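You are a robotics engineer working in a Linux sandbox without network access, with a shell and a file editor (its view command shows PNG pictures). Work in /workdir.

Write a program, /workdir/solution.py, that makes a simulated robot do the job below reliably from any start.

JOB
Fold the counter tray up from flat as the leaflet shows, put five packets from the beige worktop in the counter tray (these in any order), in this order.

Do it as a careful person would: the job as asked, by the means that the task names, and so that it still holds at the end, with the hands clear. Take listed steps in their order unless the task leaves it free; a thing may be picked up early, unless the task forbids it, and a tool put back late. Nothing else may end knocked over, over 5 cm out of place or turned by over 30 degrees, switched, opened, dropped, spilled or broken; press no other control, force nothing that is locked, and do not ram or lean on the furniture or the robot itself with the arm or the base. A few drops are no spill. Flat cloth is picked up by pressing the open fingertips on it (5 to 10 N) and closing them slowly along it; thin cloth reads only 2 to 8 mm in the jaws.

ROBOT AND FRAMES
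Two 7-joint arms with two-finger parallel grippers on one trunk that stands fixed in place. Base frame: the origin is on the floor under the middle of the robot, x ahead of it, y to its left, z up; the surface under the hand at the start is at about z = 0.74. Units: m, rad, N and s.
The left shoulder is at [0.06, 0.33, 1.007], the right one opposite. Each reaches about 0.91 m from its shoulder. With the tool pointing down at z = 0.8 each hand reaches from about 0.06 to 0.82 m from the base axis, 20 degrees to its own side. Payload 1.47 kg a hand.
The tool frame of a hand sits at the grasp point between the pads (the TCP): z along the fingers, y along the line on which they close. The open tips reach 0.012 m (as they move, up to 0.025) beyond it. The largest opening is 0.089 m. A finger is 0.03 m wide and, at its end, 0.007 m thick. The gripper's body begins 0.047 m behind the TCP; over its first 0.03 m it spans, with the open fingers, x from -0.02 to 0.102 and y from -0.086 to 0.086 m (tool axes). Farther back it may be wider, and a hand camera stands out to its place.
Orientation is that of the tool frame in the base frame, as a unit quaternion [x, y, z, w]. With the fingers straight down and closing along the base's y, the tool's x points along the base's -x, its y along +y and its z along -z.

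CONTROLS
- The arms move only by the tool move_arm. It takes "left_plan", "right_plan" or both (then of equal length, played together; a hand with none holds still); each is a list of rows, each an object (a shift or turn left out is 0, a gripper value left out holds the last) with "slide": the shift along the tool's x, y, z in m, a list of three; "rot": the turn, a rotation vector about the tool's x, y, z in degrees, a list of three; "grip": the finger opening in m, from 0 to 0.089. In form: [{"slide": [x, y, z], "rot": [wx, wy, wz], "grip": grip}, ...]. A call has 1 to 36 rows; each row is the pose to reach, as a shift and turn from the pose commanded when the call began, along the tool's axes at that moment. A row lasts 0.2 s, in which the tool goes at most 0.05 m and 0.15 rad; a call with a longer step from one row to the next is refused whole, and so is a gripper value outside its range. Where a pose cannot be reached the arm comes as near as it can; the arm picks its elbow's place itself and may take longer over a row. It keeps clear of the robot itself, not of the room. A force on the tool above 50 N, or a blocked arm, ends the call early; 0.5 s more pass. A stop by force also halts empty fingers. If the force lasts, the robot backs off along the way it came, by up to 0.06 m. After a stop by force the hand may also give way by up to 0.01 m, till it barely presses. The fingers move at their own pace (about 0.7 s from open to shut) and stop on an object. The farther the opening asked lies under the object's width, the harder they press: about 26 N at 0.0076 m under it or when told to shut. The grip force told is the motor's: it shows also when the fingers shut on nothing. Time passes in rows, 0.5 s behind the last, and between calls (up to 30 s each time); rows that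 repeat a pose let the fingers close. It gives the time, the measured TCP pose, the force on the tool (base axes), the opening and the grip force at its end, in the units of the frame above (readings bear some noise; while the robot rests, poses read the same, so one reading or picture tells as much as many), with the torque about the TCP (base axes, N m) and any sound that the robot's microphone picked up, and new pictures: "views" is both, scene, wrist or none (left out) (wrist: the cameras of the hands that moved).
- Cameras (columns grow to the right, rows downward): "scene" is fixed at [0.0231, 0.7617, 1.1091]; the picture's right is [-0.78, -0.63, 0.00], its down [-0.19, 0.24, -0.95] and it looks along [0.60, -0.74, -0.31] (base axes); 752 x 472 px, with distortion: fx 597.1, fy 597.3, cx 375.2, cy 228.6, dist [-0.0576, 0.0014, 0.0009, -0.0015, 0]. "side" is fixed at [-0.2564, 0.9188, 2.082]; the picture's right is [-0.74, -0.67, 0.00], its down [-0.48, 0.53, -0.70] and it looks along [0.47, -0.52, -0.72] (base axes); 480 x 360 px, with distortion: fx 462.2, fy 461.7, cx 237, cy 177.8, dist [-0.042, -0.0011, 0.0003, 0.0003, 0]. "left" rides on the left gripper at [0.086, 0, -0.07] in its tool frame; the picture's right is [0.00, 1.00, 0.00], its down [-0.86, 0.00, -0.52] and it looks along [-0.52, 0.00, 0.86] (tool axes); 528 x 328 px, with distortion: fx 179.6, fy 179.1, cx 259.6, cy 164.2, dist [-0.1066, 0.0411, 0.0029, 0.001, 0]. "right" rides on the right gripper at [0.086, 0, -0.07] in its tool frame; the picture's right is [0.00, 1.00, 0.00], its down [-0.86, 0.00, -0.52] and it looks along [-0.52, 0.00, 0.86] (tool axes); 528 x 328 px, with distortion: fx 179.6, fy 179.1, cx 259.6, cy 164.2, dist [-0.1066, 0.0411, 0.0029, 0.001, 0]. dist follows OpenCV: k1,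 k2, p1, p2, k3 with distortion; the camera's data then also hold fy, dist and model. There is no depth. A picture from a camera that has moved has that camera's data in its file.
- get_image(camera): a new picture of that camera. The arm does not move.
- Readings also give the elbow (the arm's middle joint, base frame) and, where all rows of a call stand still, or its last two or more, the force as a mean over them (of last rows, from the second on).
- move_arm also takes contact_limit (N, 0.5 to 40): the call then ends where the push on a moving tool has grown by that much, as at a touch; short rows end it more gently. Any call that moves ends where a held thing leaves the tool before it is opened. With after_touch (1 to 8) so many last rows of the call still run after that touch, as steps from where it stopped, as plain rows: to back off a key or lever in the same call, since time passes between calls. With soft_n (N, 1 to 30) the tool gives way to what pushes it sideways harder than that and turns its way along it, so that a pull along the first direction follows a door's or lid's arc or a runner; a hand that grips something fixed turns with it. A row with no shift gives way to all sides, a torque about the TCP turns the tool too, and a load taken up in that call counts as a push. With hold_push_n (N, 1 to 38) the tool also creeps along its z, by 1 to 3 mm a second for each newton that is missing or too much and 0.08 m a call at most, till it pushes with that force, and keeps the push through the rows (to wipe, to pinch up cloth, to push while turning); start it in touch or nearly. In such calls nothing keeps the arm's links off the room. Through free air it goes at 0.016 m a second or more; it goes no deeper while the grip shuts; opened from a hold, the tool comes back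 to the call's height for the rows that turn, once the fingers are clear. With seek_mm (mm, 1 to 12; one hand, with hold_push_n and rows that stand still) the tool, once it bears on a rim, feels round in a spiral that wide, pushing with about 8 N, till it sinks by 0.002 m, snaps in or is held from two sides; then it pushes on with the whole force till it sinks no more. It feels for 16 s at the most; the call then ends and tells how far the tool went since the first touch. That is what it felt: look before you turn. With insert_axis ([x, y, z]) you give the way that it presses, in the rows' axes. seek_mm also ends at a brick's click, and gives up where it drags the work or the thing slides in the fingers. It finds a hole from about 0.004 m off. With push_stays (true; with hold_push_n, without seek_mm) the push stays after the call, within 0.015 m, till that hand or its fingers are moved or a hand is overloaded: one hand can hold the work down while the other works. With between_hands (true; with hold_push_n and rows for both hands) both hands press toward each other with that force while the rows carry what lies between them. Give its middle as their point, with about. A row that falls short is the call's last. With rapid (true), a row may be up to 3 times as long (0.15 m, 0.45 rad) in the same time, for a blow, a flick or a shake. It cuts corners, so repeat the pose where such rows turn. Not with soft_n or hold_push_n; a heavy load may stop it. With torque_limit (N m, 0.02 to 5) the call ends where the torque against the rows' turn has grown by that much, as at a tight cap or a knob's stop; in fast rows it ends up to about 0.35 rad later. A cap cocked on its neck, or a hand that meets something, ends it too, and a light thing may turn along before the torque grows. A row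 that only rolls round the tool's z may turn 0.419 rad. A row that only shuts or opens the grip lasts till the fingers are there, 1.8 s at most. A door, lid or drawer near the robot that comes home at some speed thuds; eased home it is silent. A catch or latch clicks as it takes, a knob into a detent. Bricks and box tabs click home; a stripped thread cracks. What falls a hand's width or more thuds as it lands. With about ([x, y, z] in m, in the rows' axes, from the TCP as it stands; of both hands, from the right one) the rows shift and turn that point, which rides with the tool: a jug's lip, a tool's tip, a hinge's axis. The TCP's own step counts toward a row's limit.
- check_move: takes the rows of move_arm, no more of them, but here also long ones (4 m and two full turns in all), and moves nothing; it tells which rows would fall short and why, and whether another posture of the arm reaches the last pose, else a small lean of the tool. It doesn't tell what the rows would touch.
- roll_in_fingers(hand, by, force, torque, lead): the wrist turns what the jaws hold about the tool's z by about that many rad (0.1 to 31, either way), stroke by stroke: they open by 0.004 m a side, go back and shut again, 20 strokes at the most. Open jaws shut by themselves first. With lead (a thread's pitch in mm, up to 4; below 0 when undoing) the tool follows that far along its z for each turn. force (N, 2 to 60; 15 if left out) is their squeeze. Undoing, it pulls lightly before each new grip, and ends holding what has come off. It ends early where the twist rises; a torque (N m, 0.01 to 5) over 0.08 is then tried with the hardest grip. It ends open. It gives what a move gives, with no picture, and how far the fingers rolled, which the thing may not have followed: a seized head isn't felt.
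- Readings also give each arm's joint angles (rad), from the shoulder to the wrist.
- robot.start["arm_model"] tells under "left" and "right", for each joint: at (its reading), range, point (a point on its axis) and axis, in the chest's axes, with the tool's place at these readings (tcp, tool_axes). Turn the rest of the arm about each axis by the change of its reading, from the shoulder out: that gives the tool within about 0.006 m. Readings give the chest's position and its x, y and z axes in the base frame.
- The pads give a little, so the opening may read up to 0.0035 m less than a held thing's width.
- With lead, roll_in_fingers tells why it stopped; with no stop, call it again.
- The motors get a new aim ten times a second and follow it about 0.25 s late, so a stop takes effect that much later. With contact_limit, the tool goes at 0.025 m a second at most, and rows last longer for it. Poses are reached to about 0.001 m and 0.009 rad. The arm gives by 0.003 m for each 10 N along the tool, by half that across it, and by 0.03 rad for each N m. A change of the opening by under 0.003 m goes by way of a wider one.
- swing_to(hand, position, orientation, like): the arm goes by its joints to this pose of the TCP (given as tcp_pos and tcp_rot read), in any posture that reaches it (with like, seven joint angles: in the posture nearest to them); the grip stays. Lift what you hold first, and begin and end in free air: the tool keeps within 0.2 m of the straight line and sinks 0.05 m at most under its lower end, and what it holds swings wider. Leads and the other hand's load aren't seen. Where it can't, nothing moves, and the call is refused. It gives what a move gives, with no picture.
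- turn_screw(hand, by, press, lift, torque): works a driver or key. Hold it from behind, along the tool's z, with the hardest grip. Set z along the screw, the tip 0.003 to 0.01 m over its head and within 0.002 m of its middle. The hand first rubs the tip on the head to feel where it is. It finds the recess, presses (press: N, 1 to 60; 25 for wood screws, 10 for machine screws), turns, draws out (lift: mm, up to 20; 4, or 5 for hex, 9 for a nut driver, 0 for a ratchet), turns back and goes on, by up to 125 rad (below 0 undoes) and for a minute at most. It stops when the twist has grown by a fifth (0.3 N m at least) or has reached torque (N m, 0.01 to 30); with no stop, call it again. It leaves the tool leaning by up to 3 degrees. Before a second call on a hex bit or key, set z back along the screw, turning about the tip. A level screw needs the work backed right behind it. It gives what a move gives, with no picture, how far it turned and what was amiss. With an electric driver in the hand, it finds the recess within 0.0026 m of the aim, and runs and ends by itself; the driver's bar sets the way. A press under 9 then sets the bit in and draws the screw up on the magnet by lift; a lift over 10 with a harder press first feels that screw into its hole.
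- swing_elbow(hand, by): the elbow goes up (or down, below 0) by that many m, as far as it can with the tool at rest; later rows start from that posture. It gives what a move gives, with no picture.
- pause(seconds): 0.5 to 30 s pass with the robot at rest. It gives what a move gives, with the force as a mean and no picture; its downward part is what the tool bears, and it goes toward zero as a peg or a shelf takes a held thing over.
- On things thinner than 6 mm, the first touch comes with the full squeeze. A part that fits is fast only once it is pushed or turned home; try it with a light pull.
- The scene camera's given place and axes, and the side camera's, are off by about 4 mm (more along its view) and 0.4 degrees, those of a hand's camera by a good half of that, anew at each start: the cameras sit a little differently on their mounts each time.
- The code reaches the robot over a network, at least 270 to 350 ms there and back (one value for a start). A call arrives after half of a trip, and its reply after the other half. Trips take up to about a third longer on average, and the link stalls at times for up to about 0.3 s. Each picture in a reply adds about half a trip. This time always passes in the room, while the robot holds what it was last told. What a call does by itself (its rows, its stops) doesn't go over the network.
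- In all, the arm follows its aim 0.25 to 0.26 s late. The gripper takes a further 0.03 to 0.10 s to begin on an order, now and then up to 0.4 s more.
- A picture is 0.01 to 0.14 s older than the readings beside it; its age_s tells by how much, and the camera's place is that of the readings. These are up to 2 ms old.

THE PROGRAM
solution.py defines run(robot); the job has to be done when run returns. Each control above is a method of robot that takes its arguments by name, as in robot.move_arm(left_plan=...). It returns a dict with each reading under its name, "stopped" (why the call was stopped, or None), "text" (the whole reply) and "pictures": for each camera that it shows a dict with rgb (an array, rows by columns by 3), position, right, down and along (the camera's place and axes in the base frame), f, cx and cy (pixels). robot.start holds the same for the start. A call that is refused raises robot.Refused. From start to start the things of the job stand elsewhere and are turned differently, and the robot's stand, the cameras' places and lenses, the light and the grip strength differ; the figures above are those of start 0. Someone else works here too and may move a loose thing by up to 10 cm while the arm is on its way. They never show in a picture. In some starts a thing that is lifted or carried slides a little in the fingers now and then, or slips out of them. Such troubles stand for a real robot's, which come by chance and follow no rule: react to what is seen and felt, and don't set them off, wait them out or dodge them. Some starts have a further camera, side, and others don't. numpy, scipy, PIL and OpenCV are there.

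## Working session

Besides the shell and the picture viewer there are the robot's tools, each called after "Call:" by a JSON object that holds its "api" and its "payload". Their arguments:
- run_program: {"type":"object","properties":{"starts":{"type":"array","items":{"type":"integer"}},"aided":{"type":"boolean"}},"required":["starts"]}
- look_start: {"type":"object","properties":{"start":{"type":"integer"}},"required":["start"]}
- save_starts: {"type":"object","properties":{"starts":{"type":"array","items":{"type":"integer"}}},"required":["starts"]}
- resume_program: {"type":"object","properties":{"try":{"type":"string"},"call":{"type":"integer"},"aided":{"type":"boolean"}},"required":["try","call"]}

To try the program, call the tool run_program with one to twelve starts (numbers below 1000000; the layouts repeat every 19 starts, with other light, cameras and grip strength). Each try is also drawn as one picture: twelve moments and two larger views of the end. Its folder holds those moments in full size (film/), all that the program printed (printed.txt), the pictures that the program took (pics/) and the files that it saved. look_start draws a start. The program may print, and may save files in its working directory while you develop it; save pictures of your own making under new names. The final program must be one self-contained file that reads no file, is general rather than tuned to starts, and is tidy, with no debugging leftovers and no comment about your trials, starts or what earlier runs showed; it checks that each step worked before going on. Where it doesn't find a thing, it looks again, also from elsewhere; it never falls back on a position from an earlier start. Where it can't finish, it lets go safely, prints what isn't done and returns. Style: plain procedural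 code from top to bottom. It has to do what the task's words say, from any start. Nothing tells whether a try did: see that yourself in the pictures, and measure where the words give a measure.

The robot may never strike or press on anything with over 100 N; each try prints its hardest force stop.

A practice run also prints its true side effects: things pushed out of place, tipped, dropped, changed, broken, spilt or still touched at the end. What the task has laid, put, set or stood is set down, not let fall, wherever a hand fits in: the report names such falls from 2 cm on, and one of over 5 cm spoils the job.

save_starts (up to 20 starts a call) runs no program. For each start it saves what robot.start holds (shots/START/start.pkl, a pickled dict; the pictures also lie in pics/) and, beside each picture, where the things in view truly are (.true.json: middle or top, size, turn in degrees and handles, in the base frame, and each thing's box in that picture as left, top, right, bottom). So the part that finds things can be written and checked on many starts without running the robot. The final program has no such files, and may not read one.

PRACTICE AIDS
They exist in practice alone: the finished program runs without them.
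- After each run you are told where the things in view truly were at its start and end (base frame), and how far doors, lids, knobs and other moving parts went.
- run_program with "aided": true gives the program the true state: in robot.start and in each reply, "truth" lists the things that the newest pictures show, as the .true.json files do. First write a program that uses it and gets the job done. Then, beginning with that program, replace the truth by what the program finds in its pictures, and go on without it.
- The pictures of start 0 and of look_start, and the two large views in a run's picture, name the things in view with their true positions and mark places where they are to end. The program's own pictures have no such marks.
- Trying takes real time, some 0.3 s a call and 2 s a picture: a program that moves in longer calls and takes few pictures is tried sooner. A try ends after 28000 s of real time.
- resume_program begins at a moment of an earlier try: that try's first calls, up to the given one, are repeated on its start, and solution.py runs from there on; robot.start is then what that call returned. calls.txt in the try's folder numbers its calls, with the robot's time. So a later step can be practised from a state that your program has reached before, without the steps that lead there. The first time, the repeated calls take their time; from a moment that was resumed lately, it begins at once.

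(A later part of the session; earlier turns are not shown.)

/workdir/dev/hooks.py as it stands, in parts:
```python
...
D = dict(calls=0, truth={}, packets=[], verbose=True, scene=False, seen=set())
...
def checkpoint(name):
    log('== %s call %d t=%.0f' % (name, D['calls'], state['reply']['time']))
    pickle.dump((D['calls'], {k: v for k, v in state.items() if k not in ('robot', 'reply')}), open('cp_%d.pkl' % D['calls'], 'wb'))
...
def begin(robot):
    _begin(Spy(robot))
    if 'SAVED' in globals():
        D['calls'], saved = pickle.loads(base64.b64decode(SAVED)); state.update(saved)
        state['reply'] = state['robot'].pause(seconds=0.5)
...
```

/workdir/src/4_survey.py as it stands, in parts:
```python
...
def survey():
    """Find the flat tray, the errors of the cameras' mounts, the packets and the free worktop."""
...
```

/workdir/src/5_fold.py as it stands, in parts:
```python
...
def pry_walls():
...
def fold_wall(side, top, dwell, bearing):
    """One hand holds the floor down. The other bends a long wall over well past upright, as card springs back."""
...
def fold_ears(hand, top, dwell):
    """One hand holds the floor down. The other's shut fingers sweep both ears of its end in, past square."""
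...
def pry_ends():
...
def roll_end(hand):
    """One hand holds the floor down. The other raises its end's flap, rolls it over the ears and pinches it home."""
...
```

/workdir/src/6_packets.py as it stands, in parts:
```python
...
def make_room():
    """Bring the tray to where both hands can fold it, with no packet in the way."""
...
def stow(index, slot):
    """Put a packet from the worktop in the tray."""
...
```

```bash
cd /workdir; cat src/5_fold.py src/6_packets.py src/7_main.py
```

```text
# ---------------------------------------------------------------- folding

PAD_OPENING, HOLD = 0.056, 25
# A pry, stage by stage: the panel's angle, the hand's outward lean (degrees) and the squeeze (N).
WALL_PRY = ((0, 3, 22), (4, 0, 28), (8, -3, 32), (14, -3, 31), (21, -2, 28), (28, 0, 25), (35, 5, 21), (42, 9, 17))
END_PRY = ((0, 5, 14), (5, 2, 16), (10, 0, 17), (15, 0, 17), (25, 0, 15), (35, 0, 13), (45, 0, 11))
# The roll of an end flap: the outer wall's angle, the inner wall's angle to it and the hand's lean (degrees).
ROLL = ((0, 14, 12), (2, 24, 20), (10, 28, 22), (20, 30, 25), (30, 33, 25), (40, 36, 25), (50, 39, 25),
        (60, 43, 20), (70, 48, 20), (80, 54, 15), (88, 60, 10), (90, 75, 7), (90, 94, 5))


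def pad_pose(hand, out, camera, at, lean, push=(0, 0), side=0, along=0, opening=PAD_OPENING, finger=1):
    """The pose with the outer finger's pad (or the inner one's: finger -1) ending at (out, up) from the tray's middle.

    The wrist leans outward by lean and toward the camera by side; the card pushes on the pad with (out, up) newtons.
    """
    point = axes(state["tray"])[0] + camera * along + out * at[0] + UP * at[1]
    rotation = leaning(out, lean) @ leaning(camera, side) @ pointing_down(camera)
    return braced(hand, pad_at(point, rotation, opening, out * finger), out * push[0] + UP * push[1], point)


def on_panel(edge, angle, lean, overlap, push):
    """Where a pad ends that bears on a panel with its edge at (out, up), and the force on it."""
    along = heading_2d(max(angle, 90 - lean))
    normal = np.array([along[1], -along[0]])
    at = edge - along * overlap + normal * CARD / 2
    return (at[0], max(at[1], 0.001 + 0.007 * np.sin(np.radians(lean)))), lean, normal * push


def hold_tray(hand, along, tilt=0, pull=0):
    """Press the floor down with the shut fingertips, pulling on it with that force, until that hand is moved again."""
    c, u, _ = axes(state["tray"])
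    end = u * SIDE[hand]
    point = c + end * along + UP * (CARD + 0.015 * np.sin(np.radians(tilt)))
    pose = tips_at(point, leaning(end, tilt) @ pointing_down(end))
    travel({hand: raised(pose, 0.075)})
    confirm_tray([OTHER[hand]])
    lower({hand: raised(pose, 0.008)})
    move({hand: [raised(pose, 0.002), pose, braced(hand, pose, UP * HOLD * 0.9 - pull, point)]}, 0.005)
    move({hand: [state["aim"][hand]] * 8}, hold_push_n=HOLD, push_stays=True)
    if force_on(hand)[2] < HOLD / 2:
        raise Failed("the holding hand did not reach the tray's floor")
    confirm_tray([OTHER[hand]])


def pry(ways, edge, stages, side):
    """Squeeze the flat card between two pads till the panels at its edges buckle, and carry them up."""
    heights = dict.fromkeys(HANDS, 0.0)

    def poses(*steps):
        return {hand: [pad_pose(hand, *ways(hand), (out - push[0] * PAD_GIVE, up + heights[hand]), lean, push, side)
                       for out, up, lean, push in steps] for hand in HANDS}

    def arc(angle, lean, squeeze):
        return (*(WALL * heading_2d(angle) + (edge - WALL, 0)), lean, (squeeze, 0.14 * angle))

    outside = edge + 0.008
    travel({hand: way[0] for hand, way in poses((outside, 0.09, 4.5, (0, 0))).items()})
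    confirm_tray(HANDS)
    lower({hand: way[0] for hand, way in poses((outside, 0.007, 4.5, (0, 0))).items()})
    heights = feel_down({hand: way[0] for hand, way in poses((outside, 0, 4.5, (0, 0))).items()})
    move(poses((outside, 0, 4.5, (0, 3)), (edge, 0, 4.5, (2, 3)), (edge, 0, stages[0][1], (stages[0][2], 2.5))), 0.004)
    move(poses(*[arc(*stage) for stage in stages[1:]]))
    move(poses(arc(30, 5, 6), arc(15, 5, 0), (outside + 0.003, 0.014, 5, (0, 0)), (outside + 0.003, 0.07, 5, (0, 0))))


def pry_walls():
    def ways(hand):
        _, u, v = axes(state["tray"])
        return v if hand == state["back"] else -v, u * SIDE[hand]

    pry(ways, HALF_WIDTH + WALL + 0.001, WALL_PRY, 6)
    state["folds"].update({("wall", side): 15.0 for side in (1, -1)})
    locate_tray()


def fold_wall(side, top, dwell, bearing):
    """One hand holds the floor down. The other bends a long wall over well past upright, as card springs back."""
    hand = state["back"] if side == 1 else OTHER[state["back"]]

    def on_wall(angle, push, gap=0.0):
        _, u, v = axes(state["tray"])
        edge = (HALF_WIDTH + gap, CARD / 2) + WALL * heading_2d(angle)
        overlap = np.interp(angle, (20, 60, 80, 110), (0.011, 0.016, 0.016, 0.011))
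        tilt = np.interp(angle, (25, 90), (0, 16))
        return pad_pose(hand, v * side, u * SIDE[hand], *on_panel(edge, angle, 14, overlap, push), tilt, 0.018)

    start = state["folds"]["wall", side]
    hold_tray(OTHER[hand], 0.035, 22, axes(state["tray"])[2] * side * 5)
    travel({hand: raised(on_wall(start, 0, 0.008), 0.06)})
    lower({hand: raised(on_wall(start, 0, 0.008), 0.004)})
    move({hand: [on_wall(start, 0, 0.008)]}, 0.004)
    angles = np.linspace(start, top, 24)
    move({hand: [on_wall(angle, np.interp(angle, (start, start + 10, 50, 130, top), (1, 5, 8, 8, 12))) for angle in angles]}, 0.004)
    for push in range(14, 30, 2):
        if np.linalg.norm(force_on(hand)) < bearing:
            move({hand: [on_wall(top, push)]})
    wait(dwell)
    move({hand: [on_wall(angle, 0) for angle in np.linspace(top, 78, 6)] + [raised(on_wall(78, 0, 0.005), 0.06)]})
    state["folds"].update({("wall", side): 90.0, ("ear", side, 1): -15.0, ("ear", side, -1): -15.0})
    locate_tray([("ear", side, 1), ("ear", side, -1)])


def fold_ears(hand, top, dwell):
    """One hand holds the floor down. The other's shut fingers sweep both ears of its end in, past square."""
    hold_tray(OTHER[hand], 0.1)
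    c, u, v = axes(state["tray"])
    for side in (1, -1):
        end, out = u * SIDE[hand], v * side
        crease = c + end * EAR_HINGE + out * (HALF_WIDTH + 0.03 * heading_2d(state["folds"]["wall", side])[0])

        def on_ear(angle, push=0.0, gap=0.0):
            cos, sin = heading_2d(angle)
            normal = end * sin + out * cos
            point = crease + (end * cos - out * sin) * 0.04 + UP * 0.018
            point = point + normal * (0.015 * abs(sin) + 0.009 * abs(cos) + CARD / 2 + gap)
            return braced(hand, tips_at(point, pointing_down(end)), normal * push, point)

        start = state["folds"]["ear", side, SIDE[hand]] - 10
        travel({hand: raised(on_ear(start, gap=0.012), 0.06)})
        lower({hand: on_ear(start, gap=0.012)})
        move({hand: [on_ear(angle, 2) for angle in np.linspace(start, top, 13)]})
        wait(dwell)
        move({hand: [on_ear(angle) for angle in np.linspace(top, 72, 6)] + [raised(on_ear(72), 0.085)]})
        state["folds"]["ear", side, SIDE[hand]] = 86.0
    locate_tray()


def pry_ends():
    def ways(hand):
        _, u, v = axes(state["tray"])
        return u * SIDE[hand], v

    pry(ways, FLAP_EDGE - 0.0005, END_PRY, 0)
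    state["folds"].update({("inner", end): 13.0 for end in (1, -1)})
    locate_tray()


def roll_end(hand):
    """One hand holds the floor down. The other raises its end's flap, rolls it over the ears and pinches it home."""
    end = SIDE[hand]

    def pose(at, lean=0, push=(0, 0), **fingers):
        _, u, v = axes(state["tray"])
        return pad_pose(hand, u * end, v, at, lean, push, **fingers)

    def on_flap(outer, inner, lean, **fingers):
        return pose(*on_panel(flap_line(outer, inner / 2, inner / 2)[3], outer + inner, lean, 0.012, 5), **fingers)

    def astride(gap, height, room=0.0):
        return pose((HALF_LENGTH - 0.0085 - gap, height), opening=gap + 0.01 + room, finger=-1)

    hold_tray(OTHER[hand], 0.1, 0, axes(state["tray"])[1] * end * 3)
    travel({hand: pose((FLAP_EDGE + 0.008, 0.06), 8)})
    lower({hand: pose((FLAP_EDGE + 0.008, 0.006), 8)})
    move({hand: [pose((FLAP_EDGE + 0.008, 0.002), 8)]}, 0.004)
    move({hand: [on_flap(*stage) for stage in ROLL]}, 0.006)
    move({hand: [on_flap(90, 94, 4, opening=opening) for opening in np.linspace(0.05, 0, 10)]})
    move({hand: [on_flap(90, 94, -3, opening=opening, finger=-1) for opening in np.linspace(0.006, 0.056, 9)]})
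    move({hand: [astride(0.034, 0.048, 0.012), astride(0.034, 0.04, 0.008), astride(0.032, 0.026, 0.004), astride(0.03, 0.008)]}, 0.004)
    move({hand: [astride(gap, 0.006) for gap in np.linspace(0.024, 0, 5)]}, 0.004)
    pinch = state["aim"][hand]
    move({hand: [opened(pinch, 0), opened(pinch, 0)]})
    move({hand: [opened(pinch, 0.03), opened(pinch, 0.03), raised(opened(pinch, 0.03), 0.08)]})
    c, u, v = axes(state["tray"])
    top = tips_at(c + u * end * (HALF_LENGTH - 0.006) + UP * 0.056, pointing_down(v))
    move({hand: [raised(top, 0.03)] * 4 + [raised(top, 0.008)]})
    for depth in (0.002, 0.006, 0.010):
        move({hand: [raised(top, -depth)]}, 0.003)
    wait(5)
    state["folds"].update({(crease, end): 90.0 for crease in ("outer", "top", "inner")})
    locate_tray()

# ---------------------------------------------------------------- packets, and room to work

GRASP_HEIGHT, GRASP_OPENING, SQUEEZE, CARRY = 0.031, 0.068, 0.038, 0.105
# Where the packets go, as (u, v): crosswise and in a zigzag, which leaves room for the fingers beside each.
SLOTS = (0.096, 0.026), (-0.096, 0.026), (0.0, 0.026), (0.048, -0.026), (-0.048, -0.026)


def hand_for(place):
    return "left" if place[1] > 0 else "right"


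def grasp_at(hand, place, heading=-45):
    """The pose that closes across a packet, with the camera nearest that heading. Far off, the wrist leans back."""
    c, u, _ = axes(place)
    camera = min((u, -u), key=lambda way: abs(heading_of(hand, pointing_down(way)) - heading))
    home = (SHOULDER * (1, SIDE[hand], 1) - c) * (1, 1, 0)
    for lean in range(0, 36, 5):
        pose = c + UP * GRASP_HEIGHT, leaning(home, lean) @ pointing_down(camera), GRASP_OPENING
        if stretch(hand, raised(pose, CRUISE - GRASP_HEIGHT)) < REACH:
            break
    return pose


def is_far(place):
    return grasp_at(hand_for(place), place)[1][2, 2] > -0.99


def holding(hand):
    return 0.6 * PACKET_WIDTH < measured(hand)[2] < 1.3 * PACKET_WIDTH and state["reply"][hand + "_gripper_force"] > 3


def pick(hand, place):
    """Look at the packet from right above it, follow it if it has moved, and grip it. Gives where it lay."""
    for _ in range(4):
        travel({hand: raised(grasp_at(hand, place), CRUISE - GRASP_HEIGHT)})
        views = look([hand])
        found = find_packets(views, place[:2], (0.025, 0.025), 1) or find_packets(views, place[:2], (0.13, 0.13), 1)
        if not found:
            break
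        shift, place = np.linalg.norm((found[0] - place)[:2]), found[0]
        if shift < 0.02:
            grasp = grasp_at(hand, place, heading_of(hand, measured(hand)[1]))
            move({hand: [raised(grasp, CRUISE - GRASP_HEIGHT), raised(grasp, 0.05)]})
            lower({hand: grasp})
            move({hand: [opened(grasp, SQUEEZE)] * 2})
            if not holding(hand):
                raise Failed("the fingers closed on no packet")
            return place
    raise Failed("a packet was not where it had been seen")


def set_down(hand, goal):
    """Carry the held packet to the goal, lower it till it bears on something, and let go."""
    goal = opened(goal, SQUEEZE)
    travel({hand: raised(goal, CARRY - GRASP_HEIGHT)}, CARRY)
    if holding(hand):
        move({hand: [raised(goal, -0.005)]}, 0.005, contact_limit=3)
    if not holding(hand):
        raise Failed("a packet slipped out of the fingers")
    if measured(hand)[0][2] > goal[0][2] + 0.018:
        raise Failed("a packet met something on its way down")
    release = opened(measured(hand), measured(hand)[2] + 0.011)
    move({hand: [release] * 2})
    move({hand: [raised(release, CRUISE - GRASP_HEIGHT)]}, 0.02)


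def in_the_way(packet, places):
    """Whether a packet lies where the blank slides through these places, or where the hands fold it at the last."""
    hull = packet_parts([packet])[0]
    return in_boxes(places[-1], hull, WORKSPACE).any() or any(in_boxes(place, hull, BLANK, 0.008).any() for place in places)


def park(index, places):
    """Move a packet to the nearest free spot within easy reach that is out of the tray's way."""
    packet = state["packets"][index]
    hand = hand_for(packet)
    spots = place_grid(packet, (0.3, 0.3, 0), (0.015, 0.015, 1))
    good = (room("to_edge", spots) > 0.06) & (room("to_back", spots) > 0.08) & (spots[:, 1] * SIDE[hand] > 0.05)
    good &= np.hypot(spots[:, 0] - SHOULDER[0], np.abs(spots[:, 1]) - SHOULDER[1]) < REACH - 0.04
    for other in state["packets"][:index] + state["packets"][index + 1:]:
        good &= np.linalg.norm((spots - other)[:, :2], axis=1) > 0.095
    spots = sorted(spots[good], key=lambda spot: np.linalg.norm(spot - packet))
    nudges = [(0.015 * a, 0.015 * b, 0) for a in (1, -1) for b in (1, -1)]
    spot = next((spot for spot in spots if not any(in_the_way(spot + nudge, places) for nudge in nudges)), None)
    if spot is None:
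        raise Failed("there was no free spot for a packet")
    packet = pick(hand, packet)
    grasp = state["aim"][hand]
    set_down(hand, (grasp[0] + np.r_[(spot - packet)[:2], 0], *grasp[1:]))
    state["packets"][index] = np.r_[spot[:2], packet[2]]
    travel({hand: lookout(hand)})


def shortfall(places, back):
    """By how much each place misses what folding needs, with that hand at the far wall: at most 0 is good."""
    def at(*points):
        u, v = np.transpose(points)
        x, y, yaw = (places[:, k, None] for k in range(3))
        return np.stack([x - np.sin(yaw) * u + np.cos(yaw) * v, y + np.cos(yaw) * u + np.sin(yaw) * v], axis=-1)

    wrist = at((0.018 * SIDE[back], 0.168))[:, 0] - SHOULDER[:2] * (1, SIDE[back])
    borne = at((0, -0.145), *[(end * u, v) for end in (1, -1) for u, v in ((0.285, 0), (0.153, -0.09))])
    tall = at(*[(u, 0.129) for u in np.linspace(-0.22, 0.22, 7)], (0.26, 0.07), (-0.26, 0.07))
    return np.max([np.hypot(np.linalg.norm(wrist, axis=1), 0.1) - REACH,
                   0.005 - room("to_edge", borne).min(axis=1), 0.06 - room("to_back", tall).min(axis=1),
                   0.45 - places[:, 0], np.abs(places[:, 1]) - 0.15,
                   0.2 * (0.02 - places[:, 2] * SIDE[back]), 0.2 * (np.abs(places[:, 2]) - 0.45)], axis=0)


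def working_place():
    """The nearest place where the tray can be folded, and the hand for its far wall there."""
    for hand in HANDS:
        if shortfall(state["tray"][None], hand)[0] <= 0:
            return state["tray"], hand
    places = place_grid((0.55, 0, 0), (0.12, 0.15, 0.45), (0.005, 0.01, 0.025))
    effort = np.linalg.norm((places - state["tray"]) * (1, 1, 0.25), axis=1)
    cost = np.array([effort + 20 * np.maximum(shortfall(places, hand) + 0.015, 0) for hand in HANDS])
    hand, best = np.unravel_index(np.argmin(cost), cost.shape)
    return places[best], HANDS[hand]


def slide_tray(goal):
    """Press the floor lightly with both hands' fingertips and draw the tray to the goal."""
    def poses(place, height):
        c, u, _ = axes(place)
        return {hand: tips_at(c + u * side * 0.105 + UP * (CARD + height), pointing_down(u * side)) for hand, side in SIDE.items()}

    travel(poses(state["tray"], 0.09))
    confirm_tray(HANDS)
    lower(poses(state["tray"], 0.005))
    move({hand: [pose] * 8 for hand, pose in poses(state["tray"], 0).items()}, 0.005, hold_push_n=8)
    start, end = poses(state["tray"], 0), poses(goal, 0)
    ways = {hand: [(state["aim"][hand][0] + end[hand][0] - start[hand][0], end[hand][1], 0.0)] for hand in HANDS}
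    move(ways, 0.006, hold_push_n=8)
    state["tray"] = goal
    locate_tray()


def make_room():
    """Bring the tray to where both hands can fold it, with no packet in the way."""
    for _ in range(3):
        goal, state["back"] = working_place()
        places = np.linspace(state["tray"], goal, 8)
        for index, packet in enumerate(state["packets"]):
            if in_the_way(packet, places):
                park(index, places)
        locate_tray()
        if np.linalg.norm((goal - state["tray"]) * (1, 1, 0.25)) < 0.012:
            return
        slide_tray(goal)


def stow(index, slot):
    """Put a packet from the worktop in the tray."""
    hand = hand_for(state["packets"][index])
    pick(hand, state["packets"][index])
    place = np.r_[in_base(state["tray"], (*slot, 0))[:2], state["tray"][2] + np.pi / 2]
    set_down(hand, raised(grasp_at(hand, place, 0), CARD))
    state["packets"].pop(index)
    travel({hand: lookout(hand)})

# ---------------------------------------------------------------- the job

def begin(robot):
    folds = {("wall", side): 0.0 for side in (1, -1)}
    folds.update({("ear", side, end): 0.0 for side in (1, -1) for end in (1, -1)})
    folds.update({(crease, end): 0.0 for crease in ("outer", "top", "inner") for end in (1, -1)})
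    state.update(robot=robot, reply=robot.start, table=0.74, mount={hand: np.zeros(6) for hand in HANDS},
                 beige={}, folds=folds, packets=[], clicks=0)
    state["aim"] = {hand: measured(hand) for hand in HANDS}
```

```bash
cd /workdir; cat dev/hooks.py dev/mk.sh dev/lg.sh dev/t1.py dev/t2.py dev/t3.py; ls dev tmp | head -100; ls runs | tail
```

```text
# ======================================================== dev hooks
import sys, pickle, base64, time as _time
np.set_printoptions(precision=1, suppress=True, linewidth=250)
_LOG = open('log.txt', 'w')
D = dict(calls=0, truth={}, packets=[], verbose=True, scene=False, seen=set())
def log(*a): print(*a, file=_LOG, flush=True)
def _wrap(a): return (a + np.pi / 2) % np.pi - np.pi / 2
def _note(r):
    tr = r.get('truth')
    if not tr: return
    if isinstance(tr, dict): tr = tr.get('things', tr)
    for t in tr:
        if t['name'] == 'packet': D['packets'] = [p for p in D['packets'] if np.hypot(p['centre'][0] - t['centre'][0], p['centre'][1] - t['centre'][1]) > 0.03] + [t]
        else: D['truth'][t['name']] = t
def _pl(t): return np.array([t['centre'][0], t['centre'][1], _wrap(np.radians(t['yaw'] - 90))])
def _err(a, b): return np.r_[(a[:2] - b[:2]) * 1000, np.degrees(_wrap(a[2] - b[2]))]
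def true_folds():
    T = D['truth']
    if 'counter tray' not in T: return {}
    c, u, v = axes(_pl(T['counter tray'])); f = {}
    for n, t in T.items():
        if 'now' not in t: continue
        d = np.array(t['pivot']) - c; e, s = int(np.sign(d @ u)), int(np.sign(d @ v))
        k = ('ear', s, e) if 'ear' in n else ('outer', e) if 'outer' in n else ('inner', e) if 'inner' in n else ('top', e) if 'top' in n else ('wall', s)
        f[k] = t['now']
    return f
def angles():
    f = true_folds()
    if not f: return ''
    g = lambda *k: '%.0f' % f[k] if k in f else '?'
    return 'W %s %s | ' % (g('wall', 1), g('wall', -1)) + ' | '.join('%s E %s %s F %s %s %s' % (n, g('ear', 1, e), g('ear', -1, e), g('outer', e), g('top', e), g('inner', e)) for n, e in (('L', 1), ('R', -1))) + (' tilt %s' % D['truth']['counter tray']['tilt'] if D['truth']['counter tray']['tilt'] else '')
def tray_err():
    return str(_err(state['tray'], _pl(D['truth']['counter tray']))) if 'counter tray' in D['truth'] and 'tray' in state else ''
class Spy:
    def __init__(s, robot): s._r = robot; s.start = robot.start; s.Refused = robot.Refused; _note(robot.start)
    def __getattr__(s, n):
        f = getattr(s._r, n)
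        def g(**kw):
            r = f(**kw); D['calls'] += 1; _note(r)
            if r.get('heard'): log('      heard', r['heard'])
            if r.get('stopped'): log('      STOP', D['calls'], r['stopped'][:130])
            if n != 'check_move' and 'out of reach' in r.get('text', ''): log('      REACH', [l for l in r['text'].split('\n') if 'out of reach' in l][0][:220])
            return r
        return g
_move = move
def move(ways, step=0.04, **options):
    fr = sys._getframe(1); who = '%s:%d' % (fr.f_code.co_name, fr.f_lineno - fr.f_code.co_firstlineno)
    try: return _move(ways, step, **options)
    finally:
        if D['verbose'] and fr.f_code.co_name not in ('travel', 'feel_down'):
            if D['scene']: state['robot'].get_image(camera='scene')
            c, u, v = axes(state['tray']) if 'tray' in state else (0, np.eye(3)[1], np.eye(3)[0]); B = np.array([u, v, UP])
            log('   %d %s' % (D['calls'], who), ' | '.join('%s e%s f%s g%.0f' % (h[0], B @ (measured(h)[0] - ways[h][-1][0]) * 1000 if h in ways else '', np.round(B @ force_on(h)).astype(int), measured(h)[2] * 1000) for h in HANDS if h in ways or np.linalg.norm(force_on(h)) > 3).replace('  ', ' ').replace('[ ', '['), angles() if D['scene'] else '')
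def _logged(name, after):
    f = globals()[name]
    def g(*a, **k):
        r = f(*a, **k); after(r, *a, **k); return r
    globals()[name] = g
_logged('locate_tray', lambda r, free=(): log('  located', D['calls'], np.round(state['tray'] * (1000, 1000, 57.3)).astype(int), 'err', tray_err(), D['fit'], ' '.join('%s=%.0f' % (''.join(map(str, k)), state['folds'][k]) for k in free), '||', angles()))
_logged('confirm_tray', lambda r, hands: log('  confirmed err', tray_err(), D['fit']))
_logged('feel_down', lambda r, poses: log('  felt', {h[0]: round(1000 * x, 1) for h, x in r.items()}))
def packet_errs():
    return [np.round(min((_err(q, _pl(t)) for t in D['packets']), key=lambda e: np.hypot(*e[:2]))).astype(int) for q in state['packets']] if D['packets'] else len(state['packets'])
_logged('survey', lambda r: log('survey', np.round(state['tray'] * (1000, 1000, 57.3)).astype(int), 'err', tray_err(), 'mounts', *[m * 1000 for m in state['mount'].values()], 'packets', *np.atleast_1d(packet_errs())))
def checkpoint(name):
    log('== %s call %d t=%.0f' % (name, D['calls'], state['reply']['time']))
    pickle.dump((D['calls'], {k: v for k, v in state.items() if k not in ('robot', 'reply')}), open('cp_%d.pkl' % D['calls'], 'wb'))
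_begin = begin
def begin(robot):
    _begin(Spy(robot))
    if 'SAVED' in globals():
        D['calls'], saved = pickle.loads(base64.b64decode(SAVED)); state.update(saved)
        state['reply'] = state['robot'].pause(seconds=0.5)
_fit_outline = fit_outline
def fit_outline(*a, **k):
    r = _fit_outline(*a, **k); D['fit'] = 'share %.2f sd %s' % (r[2], r[1][:3] * (1000, 1000, 57.3)); return r
_fit_tray = fit_tray
def fit_tray(views, place, free=(), mounts=False):
    r = _fit_tray(views, place, free, mounts)
    if r is None or D.get('dump'):
        log('  NOFIT' if r is None else '  dump', D['calls'], D['fit'], angles())
        pickle.dump((views, place, free, {k: v for k, v in state.items() if k not in ('robot', 'reply')}, D['truth']), open('fit_%d.pkl' % D['calls'], 'wb'))
    return r
# mk.sh test.py [checkpoint.pkl]
cd /workdir; cat src/*.py dev/hooks.py $1 > solution.py
if [ -n "$2" ]; then python3 -c "
import base64,sys; print('SAVED = %r' % base64.b64encode(open('$2','rb').read()))" >> solution.py; fi
python3 -c "import ast; ast.parse(open('solution.py').read())"
# lg.sh [n runs] [grep pattern]
for d in $(ls -d /workdir/runs/* | tail -${1:-1}); do echo "## $d"; grep -E "${2:-.}" $d/log.txt | sed -E 's/\[ +/[/g; s/([^ ]) +/\1 /g' | cut -c1-250; tail -4 $d/printed.txt | cut -c1-250; done
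def run(robot):
    begin(robot); D['scene'] = True
    survey(); locate_tray(); checkpoint('surveyed')
    pry_walls(); checkpoint('pried')
    fold_wall(1, 143, 30); fold_wall(-1, 143, 30); checkpoint('walls')
    fold_ears('left', 152, 5); fold_ears('right', 152, 5); checkpoint('ears')
    pry_ends(); checkpoint('ends pried')
    roll_end('left'); checkpoint('left'); roll_end('right'); checkpoint('right')
def run(robot):
    begin(robot); D['scene'] = True
    fold_wall(1, 148, 30); fold_wall(-1, 148, 30); checkpoint('walls')
    fold_ears('left', 152, 5); fold_ears('right', 152, 5); checkpoint('ears')
    pry_ends(); checkpoint('ends pried')
    roll_end('left'); checkpoint('left'); roll_end('right'); checkpoint('right')
def check(ways):
    try:
        move(ways, 0.048)
    except Failed: pass
    if 'out of reach' not in state['reply']['text']: return '-'
    else:
        t = state['reply']['text']
        m = re.findall(r'row (\d+): ([^;]*); short by ([0-9.]+)', t)
        return ''.join('%s%.0f' % ('G' if 'other arm' in w else 'S' if 'stretch' in w else 'J' if 'joint' in w else 'B', float(d) * 1000) for n, w, d in m) or '?'
def run(robot):
    begin(robot); D['verbose'] = False
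    state['table'] = 0.79
    state['tray'] = np.array([0.5, 0, 0.1])
    travel({hand: lookout(hand) for hand in HANDS})
    for x in (0.48, 0.57):
      for y in (-0.06, 0.04, 0.14):
        row = []
        for yaw in (0, 8, 16):
            state['tray'] = np.array([x, y, np.radians(yaw)]); c, u, v = axes(state['tray'])
            home = lambda: check({h: [lookout(h, 0.06)] for h in HANDS})
            home(); res = []
            P = lambda h, a, lean, side: pad_pose(h, v * SIDE[h], u * SIDE[h], WALL * heading_2d(a) + (HALF_WIDTH, 0), lean, (0, 0), side)
            for side in (14, 10, 6):
                res.append(check({h: [P(h, 14, -3, side), P(h, 28, 0, side)] for h in HANDS}))
                if res[-1] != '-': break
            res = [','.join(res)]
            for side, h in ((1, 'left'), (-1, 'right')):
                home()
                o = OTHER[h]; end = u * SIDE[o]
                H = tips_at(c + end * 0.035 + UP * 0.008, leaning(end, 22) @ pointing_down(end))
                def W(a):
                    edge = (HALF_WIDTH, CARD / 2) + WALL * heading_2d(a)
                    return pad_pose(h, v * side, u * SIDE[h], *on_panel(edge, a, 14, 0.013, 0), np.interp(a, (25, 90), (0, 16)), 0.018)
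                res.append(check({o: [H], h: [W(12)]}) + ',' + check({h: [W(45), W(90), W(150)]}))
            home()
            row.append('%2d: %-30s' % (yaw, ' '.join(res)))
        log('X', x, y, *row)
dev:
e0.py
e1.py
e10.py
e11.py
e12.py
e13.py
e14.py
e15.py
e16.py
e17.py
e18.py
e2.py
e3.py
e4.py
e5.py
e6.py
e7.py
e8.py
e9.py
fitk.py
hooks.py
kin.py
l2.sh
last.sh
lg.sh
lib.py
mk.sh
showfit.py
t1.py
t2.py
t3.py
tile.py
topview.py

tmp:
a.png
all_a.png
all_b.png
c.py
col.py
leaf.png
leaf.py
plan.py
reach.py
sum.py
sum2.py
tops.png
vt.py
036_start10
037_start10
038_start10
039_start10
040_start10
041_start10
042_start10
043_start10
044_start18
045_start18
```

View /workdir/start0/pics/000_scene.png

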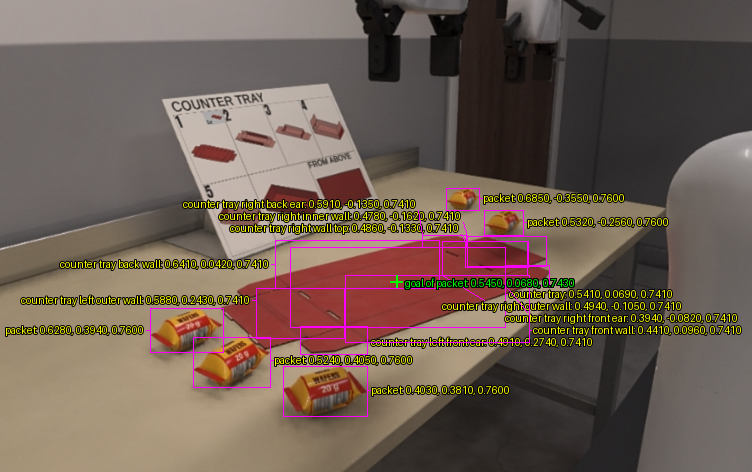

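```bash
cd /workdir; python3 - <<'E'
import json,glob
for s in (0,):
    f=glob.glob(f'shots/{s}/pics/*scene*.true.json')[0]
    d=json.load(open(f))
    print(json.dumps(d)[:3500])
E
cat dev/tile.py; cat tmp/plan.py; ls runs/042_start10 runs/042_start10/film; cat runs/042_start10/printed.txt | tail
```

```text
{"time_s": 0.0, "things": [{"name": "counter tray", "centre": [0.541, 0.069, 0.741], "size": [0.306, 0.153, 0.003], "yaw": -105.0, "tilt": 0, "foot_top_z": [0.74, 0.743], "box": [290, 247, 505, 327]}, {"name": "packet", "centre": [0.403, 0.381, 0.76], "size": [0.076, 0.044, 0.04], "yaw": -115.0, "tilt": 0, "foot_top_z": [0.74, 0.78], "box": [283, 366, 367, 416]}, {"name": "counter tray inside", "top": [0.545, 0.068, 0.743], "size": [0.262, 0.126], "yaw": -105.0}, {"name": "packet", "centre": [0.628, 0.394, 0.76], "size": [0.076, 0.044, 0.04], "yaw": -93.0, "tilt": 0, "foot_top_z": [0.74, 0.78], "box": [150, 308, 223, 352]}, {"name": "packet", "centre": [0.685, -0.355, 0.76], "size": [0.076, 0.044, 0.04], "yaw": -86.0, "tilt": 0, "foot_top_z": [0.74, 0.78], "box": [446, 188, 479, 210]}, {"name": "packet", "centre": [0.532, -0.256, 0.76], "size": [0.076, 0.044, 0.04], "yaw": -89.0, "tilt": 0, "foot_top_z": [0.74, 0.78], "box": [484, 210, 523, 235]}, {"name": "packet", "centre": [0.524, 0.405, 0.76], "size": [0.076, 0.044, 0.04], "yaw": -85.0, "tilt": 0, "foot_top_z": [0.74, 0.78], "box": [193, 337, 270, 387]}, {"name": "counter tray right wall top", "centre": [0.486, -0.133, 0.741], "moves": "turns", "axis": [-0.97, 0.26, 0.0], "pivot": [0.487, -0.13, 0.741], "now": 0.0, "shut_open": [90.0, 0.0], "box": [465, 241, 528, 267]}, {"name": "counter tray right inner wall", "centre": [0.478, -0.162, 0.741], "handles": [[0.474, -0.179, 0.741]], "moves": "turns", "axis": [-0.97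, 0.26, 0.0], "pivot": [0.485, -0.136, 0.741], "now": 0.0, "shut_open": [90.0, 0.0], "box": [467, 236, 546, 266]}, {"name": "counter tray right outer wall", "centre": [0.494, -0.105, 0.741], "moves": "turns", "axis": [-0.97, 0.26, 0.0], "pivot": [0.501, -0.079, 0.741], "now": 0.0, "shut_open": [90.0, 0.0], "box": [442, 241, 527, 275]}, {"name": "counter tray right front ear", "centre": [0.394, -0.082, 0.741], "handles": [[0.391, -0.112, 0.741]], "moves": "turns", "axis": [-0.97, 0.26, 0.0], "pivot": [0.402, -0.048, 0.741], "now": 0.0, "shut_open": [90.0, 0.0], "box": [505, 265, 549, 285]}, {"name": "counter tray right back ear", "centre": [0.591, -0.135, 0.741], "handles": [[0.579, -0.163, 0.741]], "moves": "turns", "axis": [-0.97, 0.26, 0.0], "pivot": [0.602, -0.103, 0.741], "now": 0.0, "shut_open": [90.0, 0.0], "box": [422, 235, 466, 247]}, {"name": "counter tray left front ear", "centre": [0.491, 0.274, 0.741], "handles": [[0.503, 0.302, 0.741]], "moves": "turns", "axis": [0.97, -0.26, 0.0], "pivot": [0.48, 0.241, 0.741], "now": 0.0, "shut_open": [90.0, 0.0], "box": [300, 326, 367, 354]}, {"name": "counter tray front wall", "centre": [0.441, 0.096, 0.741], "moves": "turns", "axis": [0.26, 0.97, 0.0], "pivot": [0.467, 0.089, 0.741], "now": 0.0, "shut_open": [90.0, 0.0], "box": [345, 275, 529, 342]}, {"name": "counter tray back wall", "centre": [0.641, 0.042, 0.741], "moves": "turns", "axis": [-0.26, -0.97, 0.0], "pivot": [0.615, 0.049, 0.741], "now": 0.0, "shut_open": [90.0, 0.0], "box": [275, 240, 439, 288]}, {"name": "counter tray left outer wall", "centre": [0.588, 0.243, 0.741], "moves": "turns", "axis": [0.97, -0.26, 0.0], "pivot": [0.581, 0.217, 0.741], "now": 0.0, "shut_open": [90.0, 0.0], "box": [256, 288, 344, 338]}]}
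import sys,cv2,numpy as np,os
# tile.py out cols scale files...   (file may carry :x0,y0,x1,y1)
out,cols,sc=sys.argv[1],int(sys.argv[2]),float(sys.argv[3])
ims=[]
for f in sys.argv[4:]:
    crop=None
    if ':' in f: f,c=f.split(':'); crop=list(map(int,c.split(',')))
    im=cv2.imread(f)
    if crop: im=im[crop[1]:crop[3],crop[0]:crop[2]]
    im=cv2.resize(im,None,fx=sc,fy=sc,interpolation=cv2.INTER_CUBIC if sc>1 else cv2.INTER_AREA)
    cv2.putText(im,os.path.basename(f)[:-4],(4,16),0,0.55,(0,255,255),1)
    ims.append(im)
H=max(i.shape[0] for i in ims);W=max(i.shape[1] for i in ims)
rows=-(-len(ims)//cols)
T=np.zeros((rows*H,cols*W,3),np.uint8)
for k,im in enumerate(ims): T[k//cols*H:k//cols*H+im.shape[0],k%cols*W:k%cols*W+im.shape[1]]=im
cv2.imwrite(out,T)
import sys,json,glob,pickle,time
src=''.join(open(f).read() for f in sorted(glob.glob('src/*.py')))
exec(src)
class R: pass
ims=[]
for s in range(19):
    r=R(); r.start=pickle.load(open(f'shots/{s}/start.pkl','rb')); begin(r)
    views=[make_view(n,r.start['pictures'][n]) for n in HANDS]
    state['tray']=fit_tray(views,search_tray(views,(0.58,0,0),(0.2,0.3,1.5)))[0]
    state['packets']=find_packets(views,*WORKTOP,5); map_worktop(views)
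    t0=time.time(); goal,back=working_place(); places=np.linspace(state['tray'],goal,8)
    way=[in_the_way(p,places) for p in state['packets']]
    print(s,np.round(state['tray']*(1000,1000,57.3)),'->',np.round((goal-state['tray'])*(1000,1000,57.3)),back,'short %.3f'%shortfall(goal[None],back)[0],'park',sum(way),'far',sum(is_far(p) for p in state['packets']),'%.1f s'%(time.time()-t0))
    g=worktop_grid(MAP_STEP); im=np.zeros(g.shape[:2]+(3,),np.uint8)
    im[state['to_edge']>0]=(60,60,60); im[(state['to_edge']>0)&(state['to_back']>0)]=(140,170,180)
    im[in_boxes(goal,g,WORKSPACE)]=(120,200,120); im[in_boxes(state['tray'],g,BLANK)]//=2; 
    for p,w in zip(state['packets'],way): im[in_boxes(p,g,[(.038,.022)])]=(0,0,255) if w else (0,220,255)
    im=np.ascontiguousarray(im[::-1,::-1]); cv2.putText(im,str(s),(3,14),0,.5,(255,255,255)); ims.append(im)
ims.append(ims[0]*0)
cv2.imwrite('tmp/a.png',np.vstack([np.hstack(ims[i:i+5]) for i in range(0,20,5)]))
runs/042_start10:
calls.txt
cp_127.pkl
cp_145.pkl
cp_184.pkl
cp_227.pkl
cp_77.pkl
film
film.png
log.txt
pics
printed.txt
solution.py

runs/042_start10/film:
00_42s.png
01_103s.png
02_138s.png
03_211s.png
04_269s.png
05_314s.png
06_341s.png
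07_352s.png
08_380s.png
09_402s.png
10_415s.png
11_432s.png
```

```bash
cd /workdir; cat > dev/t4.py <<'E'
def run(robot):
    begin(robot); D['scene'] = False
    survey(); checkpoint('surveyed')
    make_room(); checkpoint('room')
    pry_walls(); checkpoint('pried')
    fold_wall(1, 148, 30, 18); fold_wall(-1, 148, 30, 18); checkpoint('walls')
    fold_ears('left', 152, 5); fold_ears('right', 152, 5); checkpoint('ears')
    pry_ends(); checkpoint('ends pried')
    roll_end('left'); checkpoint('left'); roll_end('right'); checkpoint('right')
    for slot in SLOTS:
        stow(0, slot)
    checkpoint('done')
E
sh dev/mk.sh dev/t4.py
```

```text
(no output)
```

Call:
{"api": "run_program", "payload": {"starts": [0,1], "aided": true}}

```text
start 0: the program crashed; ended at 50 s after 28 calls; force stops 0; side effects: taster is still touched; picture: runs/046_start0/film.png
truly, at the start (base frame, m): counter tray middle [0.541, 0.069, 0.741], turned -105.0 degrees; packet middle [0.403, 0.381, 0.76], turned -115.0 degrees; counter tray inside top [0.545, 0.068, 0.743], turned -105.0 degrees; packet middle [0.628, 0.394, 0.76], turned -93.0 degrees; packet middle [0.685, -0.355, 0.76], turned -86.0 degrees; packet middle [0.532, -0.256, 0.76], turned -89.0 degrees; packet middle [0.524, 0.405, 0.76], turned -85.0 degrees; counter tray right wall top middle [0.486, -0.133, 0.741], turned to 0.0 degrees (shut 90.0, open 0.0); counter tray right inner wall middle [0.478, -0.162, 0.741], turned to 0.0 degrees (shut 90.0, open 0.0); counter tray right outer wall middle [0.494, -0.105, 0.741], turned to 0.0 degrees (shut 90.0, open 0.0); counter tray right front ear middle [0.394, -0.082, 0.741], turned to 0.0 degrees (shut 90.0, open 0.0); counter tray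 right back ear middle [0.591, -0.135, 0.741], turned to 0.0 degrees (shut 90.0, open 0.0); counter tray left front ear middle [0.491, 0.274, 0.741], turned to 0.0 degrees (shut 90.0, open 0.0); counter tray front wall middle [0.441, 0.096, 0.741], turned to 0.0 degrees (shut 90.0, open 0.0); counter tray back wall middle [0.641, 0.042, 0.741], turned to 0.0 degrees (shut 90.0, open 0.0); counter tray left outer wall middle [0.588, 0.243, 0.741], turned to 0.0 degrees (shut 90.0, open 0.0)
truly, at the end (base frame, m): counter tray middle [0.541, 0.069, 0.741], turned -105.0 degrees; packet middle [0.563, -0.286, 0.76], turned -90.0 degrees; counter tray inside top [0.545, 0.068, 0.743], turned -105.0 degrees; packet middle [0.629, 0.422, 0.833], turned -93.0 degrees; packet middle [0.685, -0.355, 0.76], turned -86.0 degrees; packet middle [0.403, 0.381, 0.76], turned -115.0 degrees; packet middle [0.524, 0.405, 0.76], turned -85.0 degrees; counter tray left inner wall middle [0.604, 0.3, 0.741], turned to 0.0 degrees (shut 90.0, open 0.0); counter tray right outer wall middle [0.494, -0.105, 0.741], turned to 0.0 degrees (shut 90.0, open 0.0); counter tray right wall top middle [0.486, -0.133, 0.741], turned to 0.0 degrees (shut 90.0, open 0.0); counter tray right inner wall middle [0.478, -0.162, 0.741], turned to 0.0 degrees (shut 90.0, open 0.0); counter tray left wall top middle [0.596, 0.272, 0.741], turned to 0.0 degrees (shut 90.0, open 0.0); counter tray right back ear middle [0.591, -0.135, 0.741], turned to 0.0 degrees (shut 90.0, open 0.0); counter tray right front ear middle [0.394, -0.082, 0.741], turned to 0.0 degrees (shut 90.0, open 0.0); counter tray left outer wall middle [0.588, 0.243, 0.741], turned to 0.0 degrees (shut 90.0, open 0.0); counter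 tray left front ear middle [0.491, 0.274, 0.741], turned to 0.0 degrees (shut 90.0, open 0.0)
truly, parts that move: counter tray right wall top turns from 90 (shut) to 0 (open) degrees: 0 at the start, 0 to 0 on the way, 0 at the end; counter tray right inner wall turns from 90 (shut) to 0 (open) degrees: 0 at the start, 0 to 0 on the way, 0 at the end; counter tray right outer wall turns from 90 (shut) to 0 (open) degrees: 0 at the start, 0 to 0 on the way, 0 at the end; counter tray right front ear turns from 90 (shut) to 0 (open) degrees: 0 at the start, 0 to 0 on the way, 0 at the end; counter tray right back ear turns from 90 (shut) to 0 (open) degrees: 0 at the start, 0 to 0 on the way, 0 at the end; counter tray left front ear turns from 90 (shut) to 0 (open) degrees: 0 at the start, 0 to 0 on the way, 0 at the end; counter tray front wall turns from 90 (shut) to 0 (open) degrees: 0 at the start, 0 to 0 on the way, 0 at the end; counter tray back wall turns from 90 (shut) to 0 (open) degrees: 0 at the start, 0 to 0 on the way, 0 at the end
Traceback (most recent call last):
  File "solution.py", line 1053, in run
    make_room(); checkpoint('room')
    ~~~~~~~~~^^
  File "solution.py", line 941, in make_room
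    park(index, places)
    ~~~~^^^^^^^^^^^^^^^
  File "solution.py", line 884, in park
    set_down(hand, (grasp[0] + np.r_[(spot - packet)[:2], 0], *grasp[1:]))
    ~~~~~~~~^^^^^^^^^^^^^^^^^^^^^^^^^^^^^^^^^^^^^^^^^^^^^^^^^^^^^^^^^^^^^^
  File "solution.py", line 854, in set_down
    raise Failed("a packet slipped out of the fingers")
<run_path>.Failed: a packet slipped out of the fingers

start 1: the program crashed; ended at 7 s after 4 calls; force stops 0; side effects: none; picture: runs/046_start1/film.png
truly, at the start (base frame, m): counter tray middle [0.637, 0.084, 0.741], turned -128.0 degrees; packet middle [0.708, 0.396, 0.76], turned -71.0 degrees; counter tray inside top [0.641, 0.081, 0.743], turned -128.0 degrees; packet middle [0.62, -0.347, 0.76], turned -93.0 degrees; packet middle [0.595, 0.409, 0.76], turned -118.0 degrees; packet middle [0.503, -0.229, 0.76], turned -59.0 degrees; packet middle [0.509, 0.39, 0.76], turned -82.0 degrees; counter tray right inner wall middle [0.489, -0.104, 0.741], turned to 0.0 degrees (shut 90.0, open 0.0); counter tray right wall top middle [0.508, -0.081, 0.741], turned to 0.0 degrees (shut 90.0, open 0.0); counter tray right outer wall middle [0.526, -0.058, 0.741], turned to 0.0 degrees (shut 90.0, open 0.0); counter tray right front ear middle [0.443, 0.002, 0.741], turned to 0.0 degrees (shut 90.0, open 0.0); counter tray right back ear middle [0.603, -0.124, 0.741], turned to 0.0 degrees (shut 90.0, open 0.0); counter tray front wall middle [0.556, 0.148, 0.741], turned to 0.0 degrees (shut 90.0, open 0.0); counter tray back wall middle [0.718, 0.02, 0.741], turned to 0.0 degrees (shut 90.0, open 0.0)
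truly, at the end (base frame, m): counter tray middle [0.637, 0.084, 0.741], turned -128.0 degrees; packet middle [0.708, 0.396, 0.76], turned -71.0 degrees; counter tray inside top [0.641, 0.081, 0.743], turned -128.0 degrees; packet middle [0.62, -0.347, 0.76], turned -93.0 degrees; packet middle [0.595, 0.409, 0.76], turned -118.0 degrees; packet middle [0.503, -0.229, 0.76], turned -59.0 degrees; packet middle [0.509, 0.39, 0.76], turned -82.0 degrees; counter tray right inner wall middle [0.489, -0.104, 0.741], turned to 0.0 degrees (shut 90.0, open 0.0); counter tray right wall top middle [0.508, -0.081, 0.741], turned to 0.0 degrees (shut 90.0, open 0.0); counter tray right back ear middle [0.603, -0.124, 0.741], turned to 0.0 degrees (shut 90.0, open 0.0); counter tray right outer wall middle [0.526, -0.058, 0.741], turned to 0.0 degrees (shut 90.0, open 0.0); counter tray left front ear middle [0.671, 0.292, 0.741], turned to 0.0 degrees (shut 90.0, open 0.0); counter tray right front ear middle [0.443, 0.002, 0.741], turned to 0.0 degrees (shut 90.0, open 0.0); counter tray front wall middle [0.556, 0.148, 0.741], turned to 0.0 degrees (shut 90.0, open 0.0); counter tray left outer wall middle [0.749, 0.225, 0.741], turned to 0.0 degrees (shut 90.0, open 0.0); counter tray left wall top middle [0.767, 0.249, 0.741], turned to 0.0 degrees (shut 90.0, open 0.0)
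truly, parts that move: counter tray right inner wall turns from 90 (shut) to 0 (open) degrees: 0 at the start, 0 to 0 on the way, 0 at the end; counter tray right wall top turns from 90 (shut) to 0 (open) degrees: 0 at the start, 0 to 0 on the way, 0 at the end; counter tray right outer wall turns from 90 (shut) to 0 (open) degrees: 0 at the start, 0 to 0 on the way, 0 at the end; counter tray right front ear turns from 90 (shut) to 0 (open) degrees: 0 at the start, 0 to 0 on the way, 0 at the end; counter tray right back ear turns from 90 (shut) to 0 (open) degrees: 0 at the start, 0 to 0 on the way, 0 at the end; counter tray front wall turns from 90 (shut) to 0 (open) degrees: 0 at the start, 0 to 0 on the way, 0 at the end; counter tray back wall turns from 90 (shut) to 0 (open) degrees: 0 at the start, 0 to 0 on the way, 0 at the end; counter tray left front ear turns from 90 (shut) to 0 (open) degrees: 0 at the start, 0 to 0 on the way, 0 at the end
Traceback (most recent call last):
  File "solution.py", line 1052, in run
    survey(); checkpoint('surveyed')
    ~~~~~~^^
  File "solution.py", line 1023, in g
    r = f(*a, **k); after(r, *a, **k); return r
  File "solution.py", line 585, in survey
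    views = look_around((150, 75, 0, -90))
  File "solution.py", line 554, in look_around
    travel({hand: (np.array([x, y + side * 0.23, state["table"] + 0.2]), pointing_down(heading_2d(-side * camera)), PAD_OPENING)
    ~~~~~~^^^^^^^^^^^^^^^^^^^^^^^^^^^^^^^^^^^^^^^^^^^^^^^^^^^^^^^^^^^^^^^^^^^^^^^^^^^^^^^^^^^^^^^^^^^^^^^^^^^^^^^^^^^^^^^^^^^^^^
  File "solution.py", line 505, in travel
    kept = move(ways)
  File "solution.py", line 1014, in move
    try: return _move(ways, step, **options)
                ~~~~~^^^^^^^^^^^^^^^^^^^^^^^
  File "solution.py", line 476, in move
    raise Failed("a pose was out of reach")
<run_path>.Failed: a pose was out of reach
```

```bash
cd /workdir; sh dev/lg.sh 2; cat runs/046_start1/calls.txt | cut -c1-600; tail -12 runs/046_start0/calls.txt | cut -c1-400
```

```text
## /workdir/runs/046_start0
survey [540 69 -15] err [-0.7 -0.4 -0.2] mounts [2.2 -1. 0.6 1.4 2.2 -0.5] [2. 1.5 -3.3 4. 1.9 0.4] packets [1 1 1] [3 -1 0] [1 -2 -1] [2 -2 -1] [-7 1 -3]
== surveyed call 12 t=16
   15 pick:11 r e[-1.2 -0.5 -0.6] f[0 1 1] g68 
   16 lower:2 r e[-0.2 -0.3 -0.3] f[0 0 0] g68 
   17 pick:13 r e[-0.1 -0.2 -0.2] f[0 0 -1] g39 
      STOP 19 stopped in row 16 (right hand): the force on the tool changed by as much as was asked; the commanded pose now lies on the row's li
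   19 set_down:5 r e[-0.4 -0.1 2.1] f[0 -1 0] g39 
   20 set_down:11 r e[0.2 0.3 -0.1] f[-1 0 1] g50 
   21 set_down:12 r e[0.4 0.2 -0.1] f[0 0 0] g50 
   25 pick:11 l e[0.2 0.5 0.8] f[0 0 -1] g68 
   26 lower:2 l e[-0.4 0.2 0.1] f[-1 0 -1] g68 
   27 pick:13 l e[-0.5 0.3 0.4] f[0 0 1] g39 
    ~~~~~~~~^^^^^^^^^^^^^^^^^^^^^^^^^^^^^^^^^^^^^^^^^^^^^^^^^^^^^^^^^^^^^^
  File "solution.py", line 854, in set_down
    raise Failed("a packet slipped out of the fingers")
<run_path>.Failed: a packet slipped out of the fingers
## /workdir/runs/046_start1
      REACH left hand out of reach, approached as far as the arm can: row 5 (row 5: joint 7 at its end (1 is at the shoulder); short by 0.0 m and 0.157 rad)
                ~~~~~^^^^^^^^^^^^^^^^^^^^^^^
  File "solution.py", line 476, in move
    raise Failed("a pose was out of reach")
<run_path>.Failed: a pose was out of reach
1 4.1 s move_arm
2 4.4 s get_image
3 4.9 s get_image
4 6.9 s move_arm
17 26.3 s move_arm
18 28.3 s move_arm
19 32.6 s move_arm
20 33.8 s move_arm
21 35.6 s move_arm
22 38.5 s move_arm
23 41.4 s move_arm
24 41.7 s get_image
25 43.2 s move_arm
26 46.0 s move_arm
27 47.4 s move_arm
28 49.4 s move_arm
```

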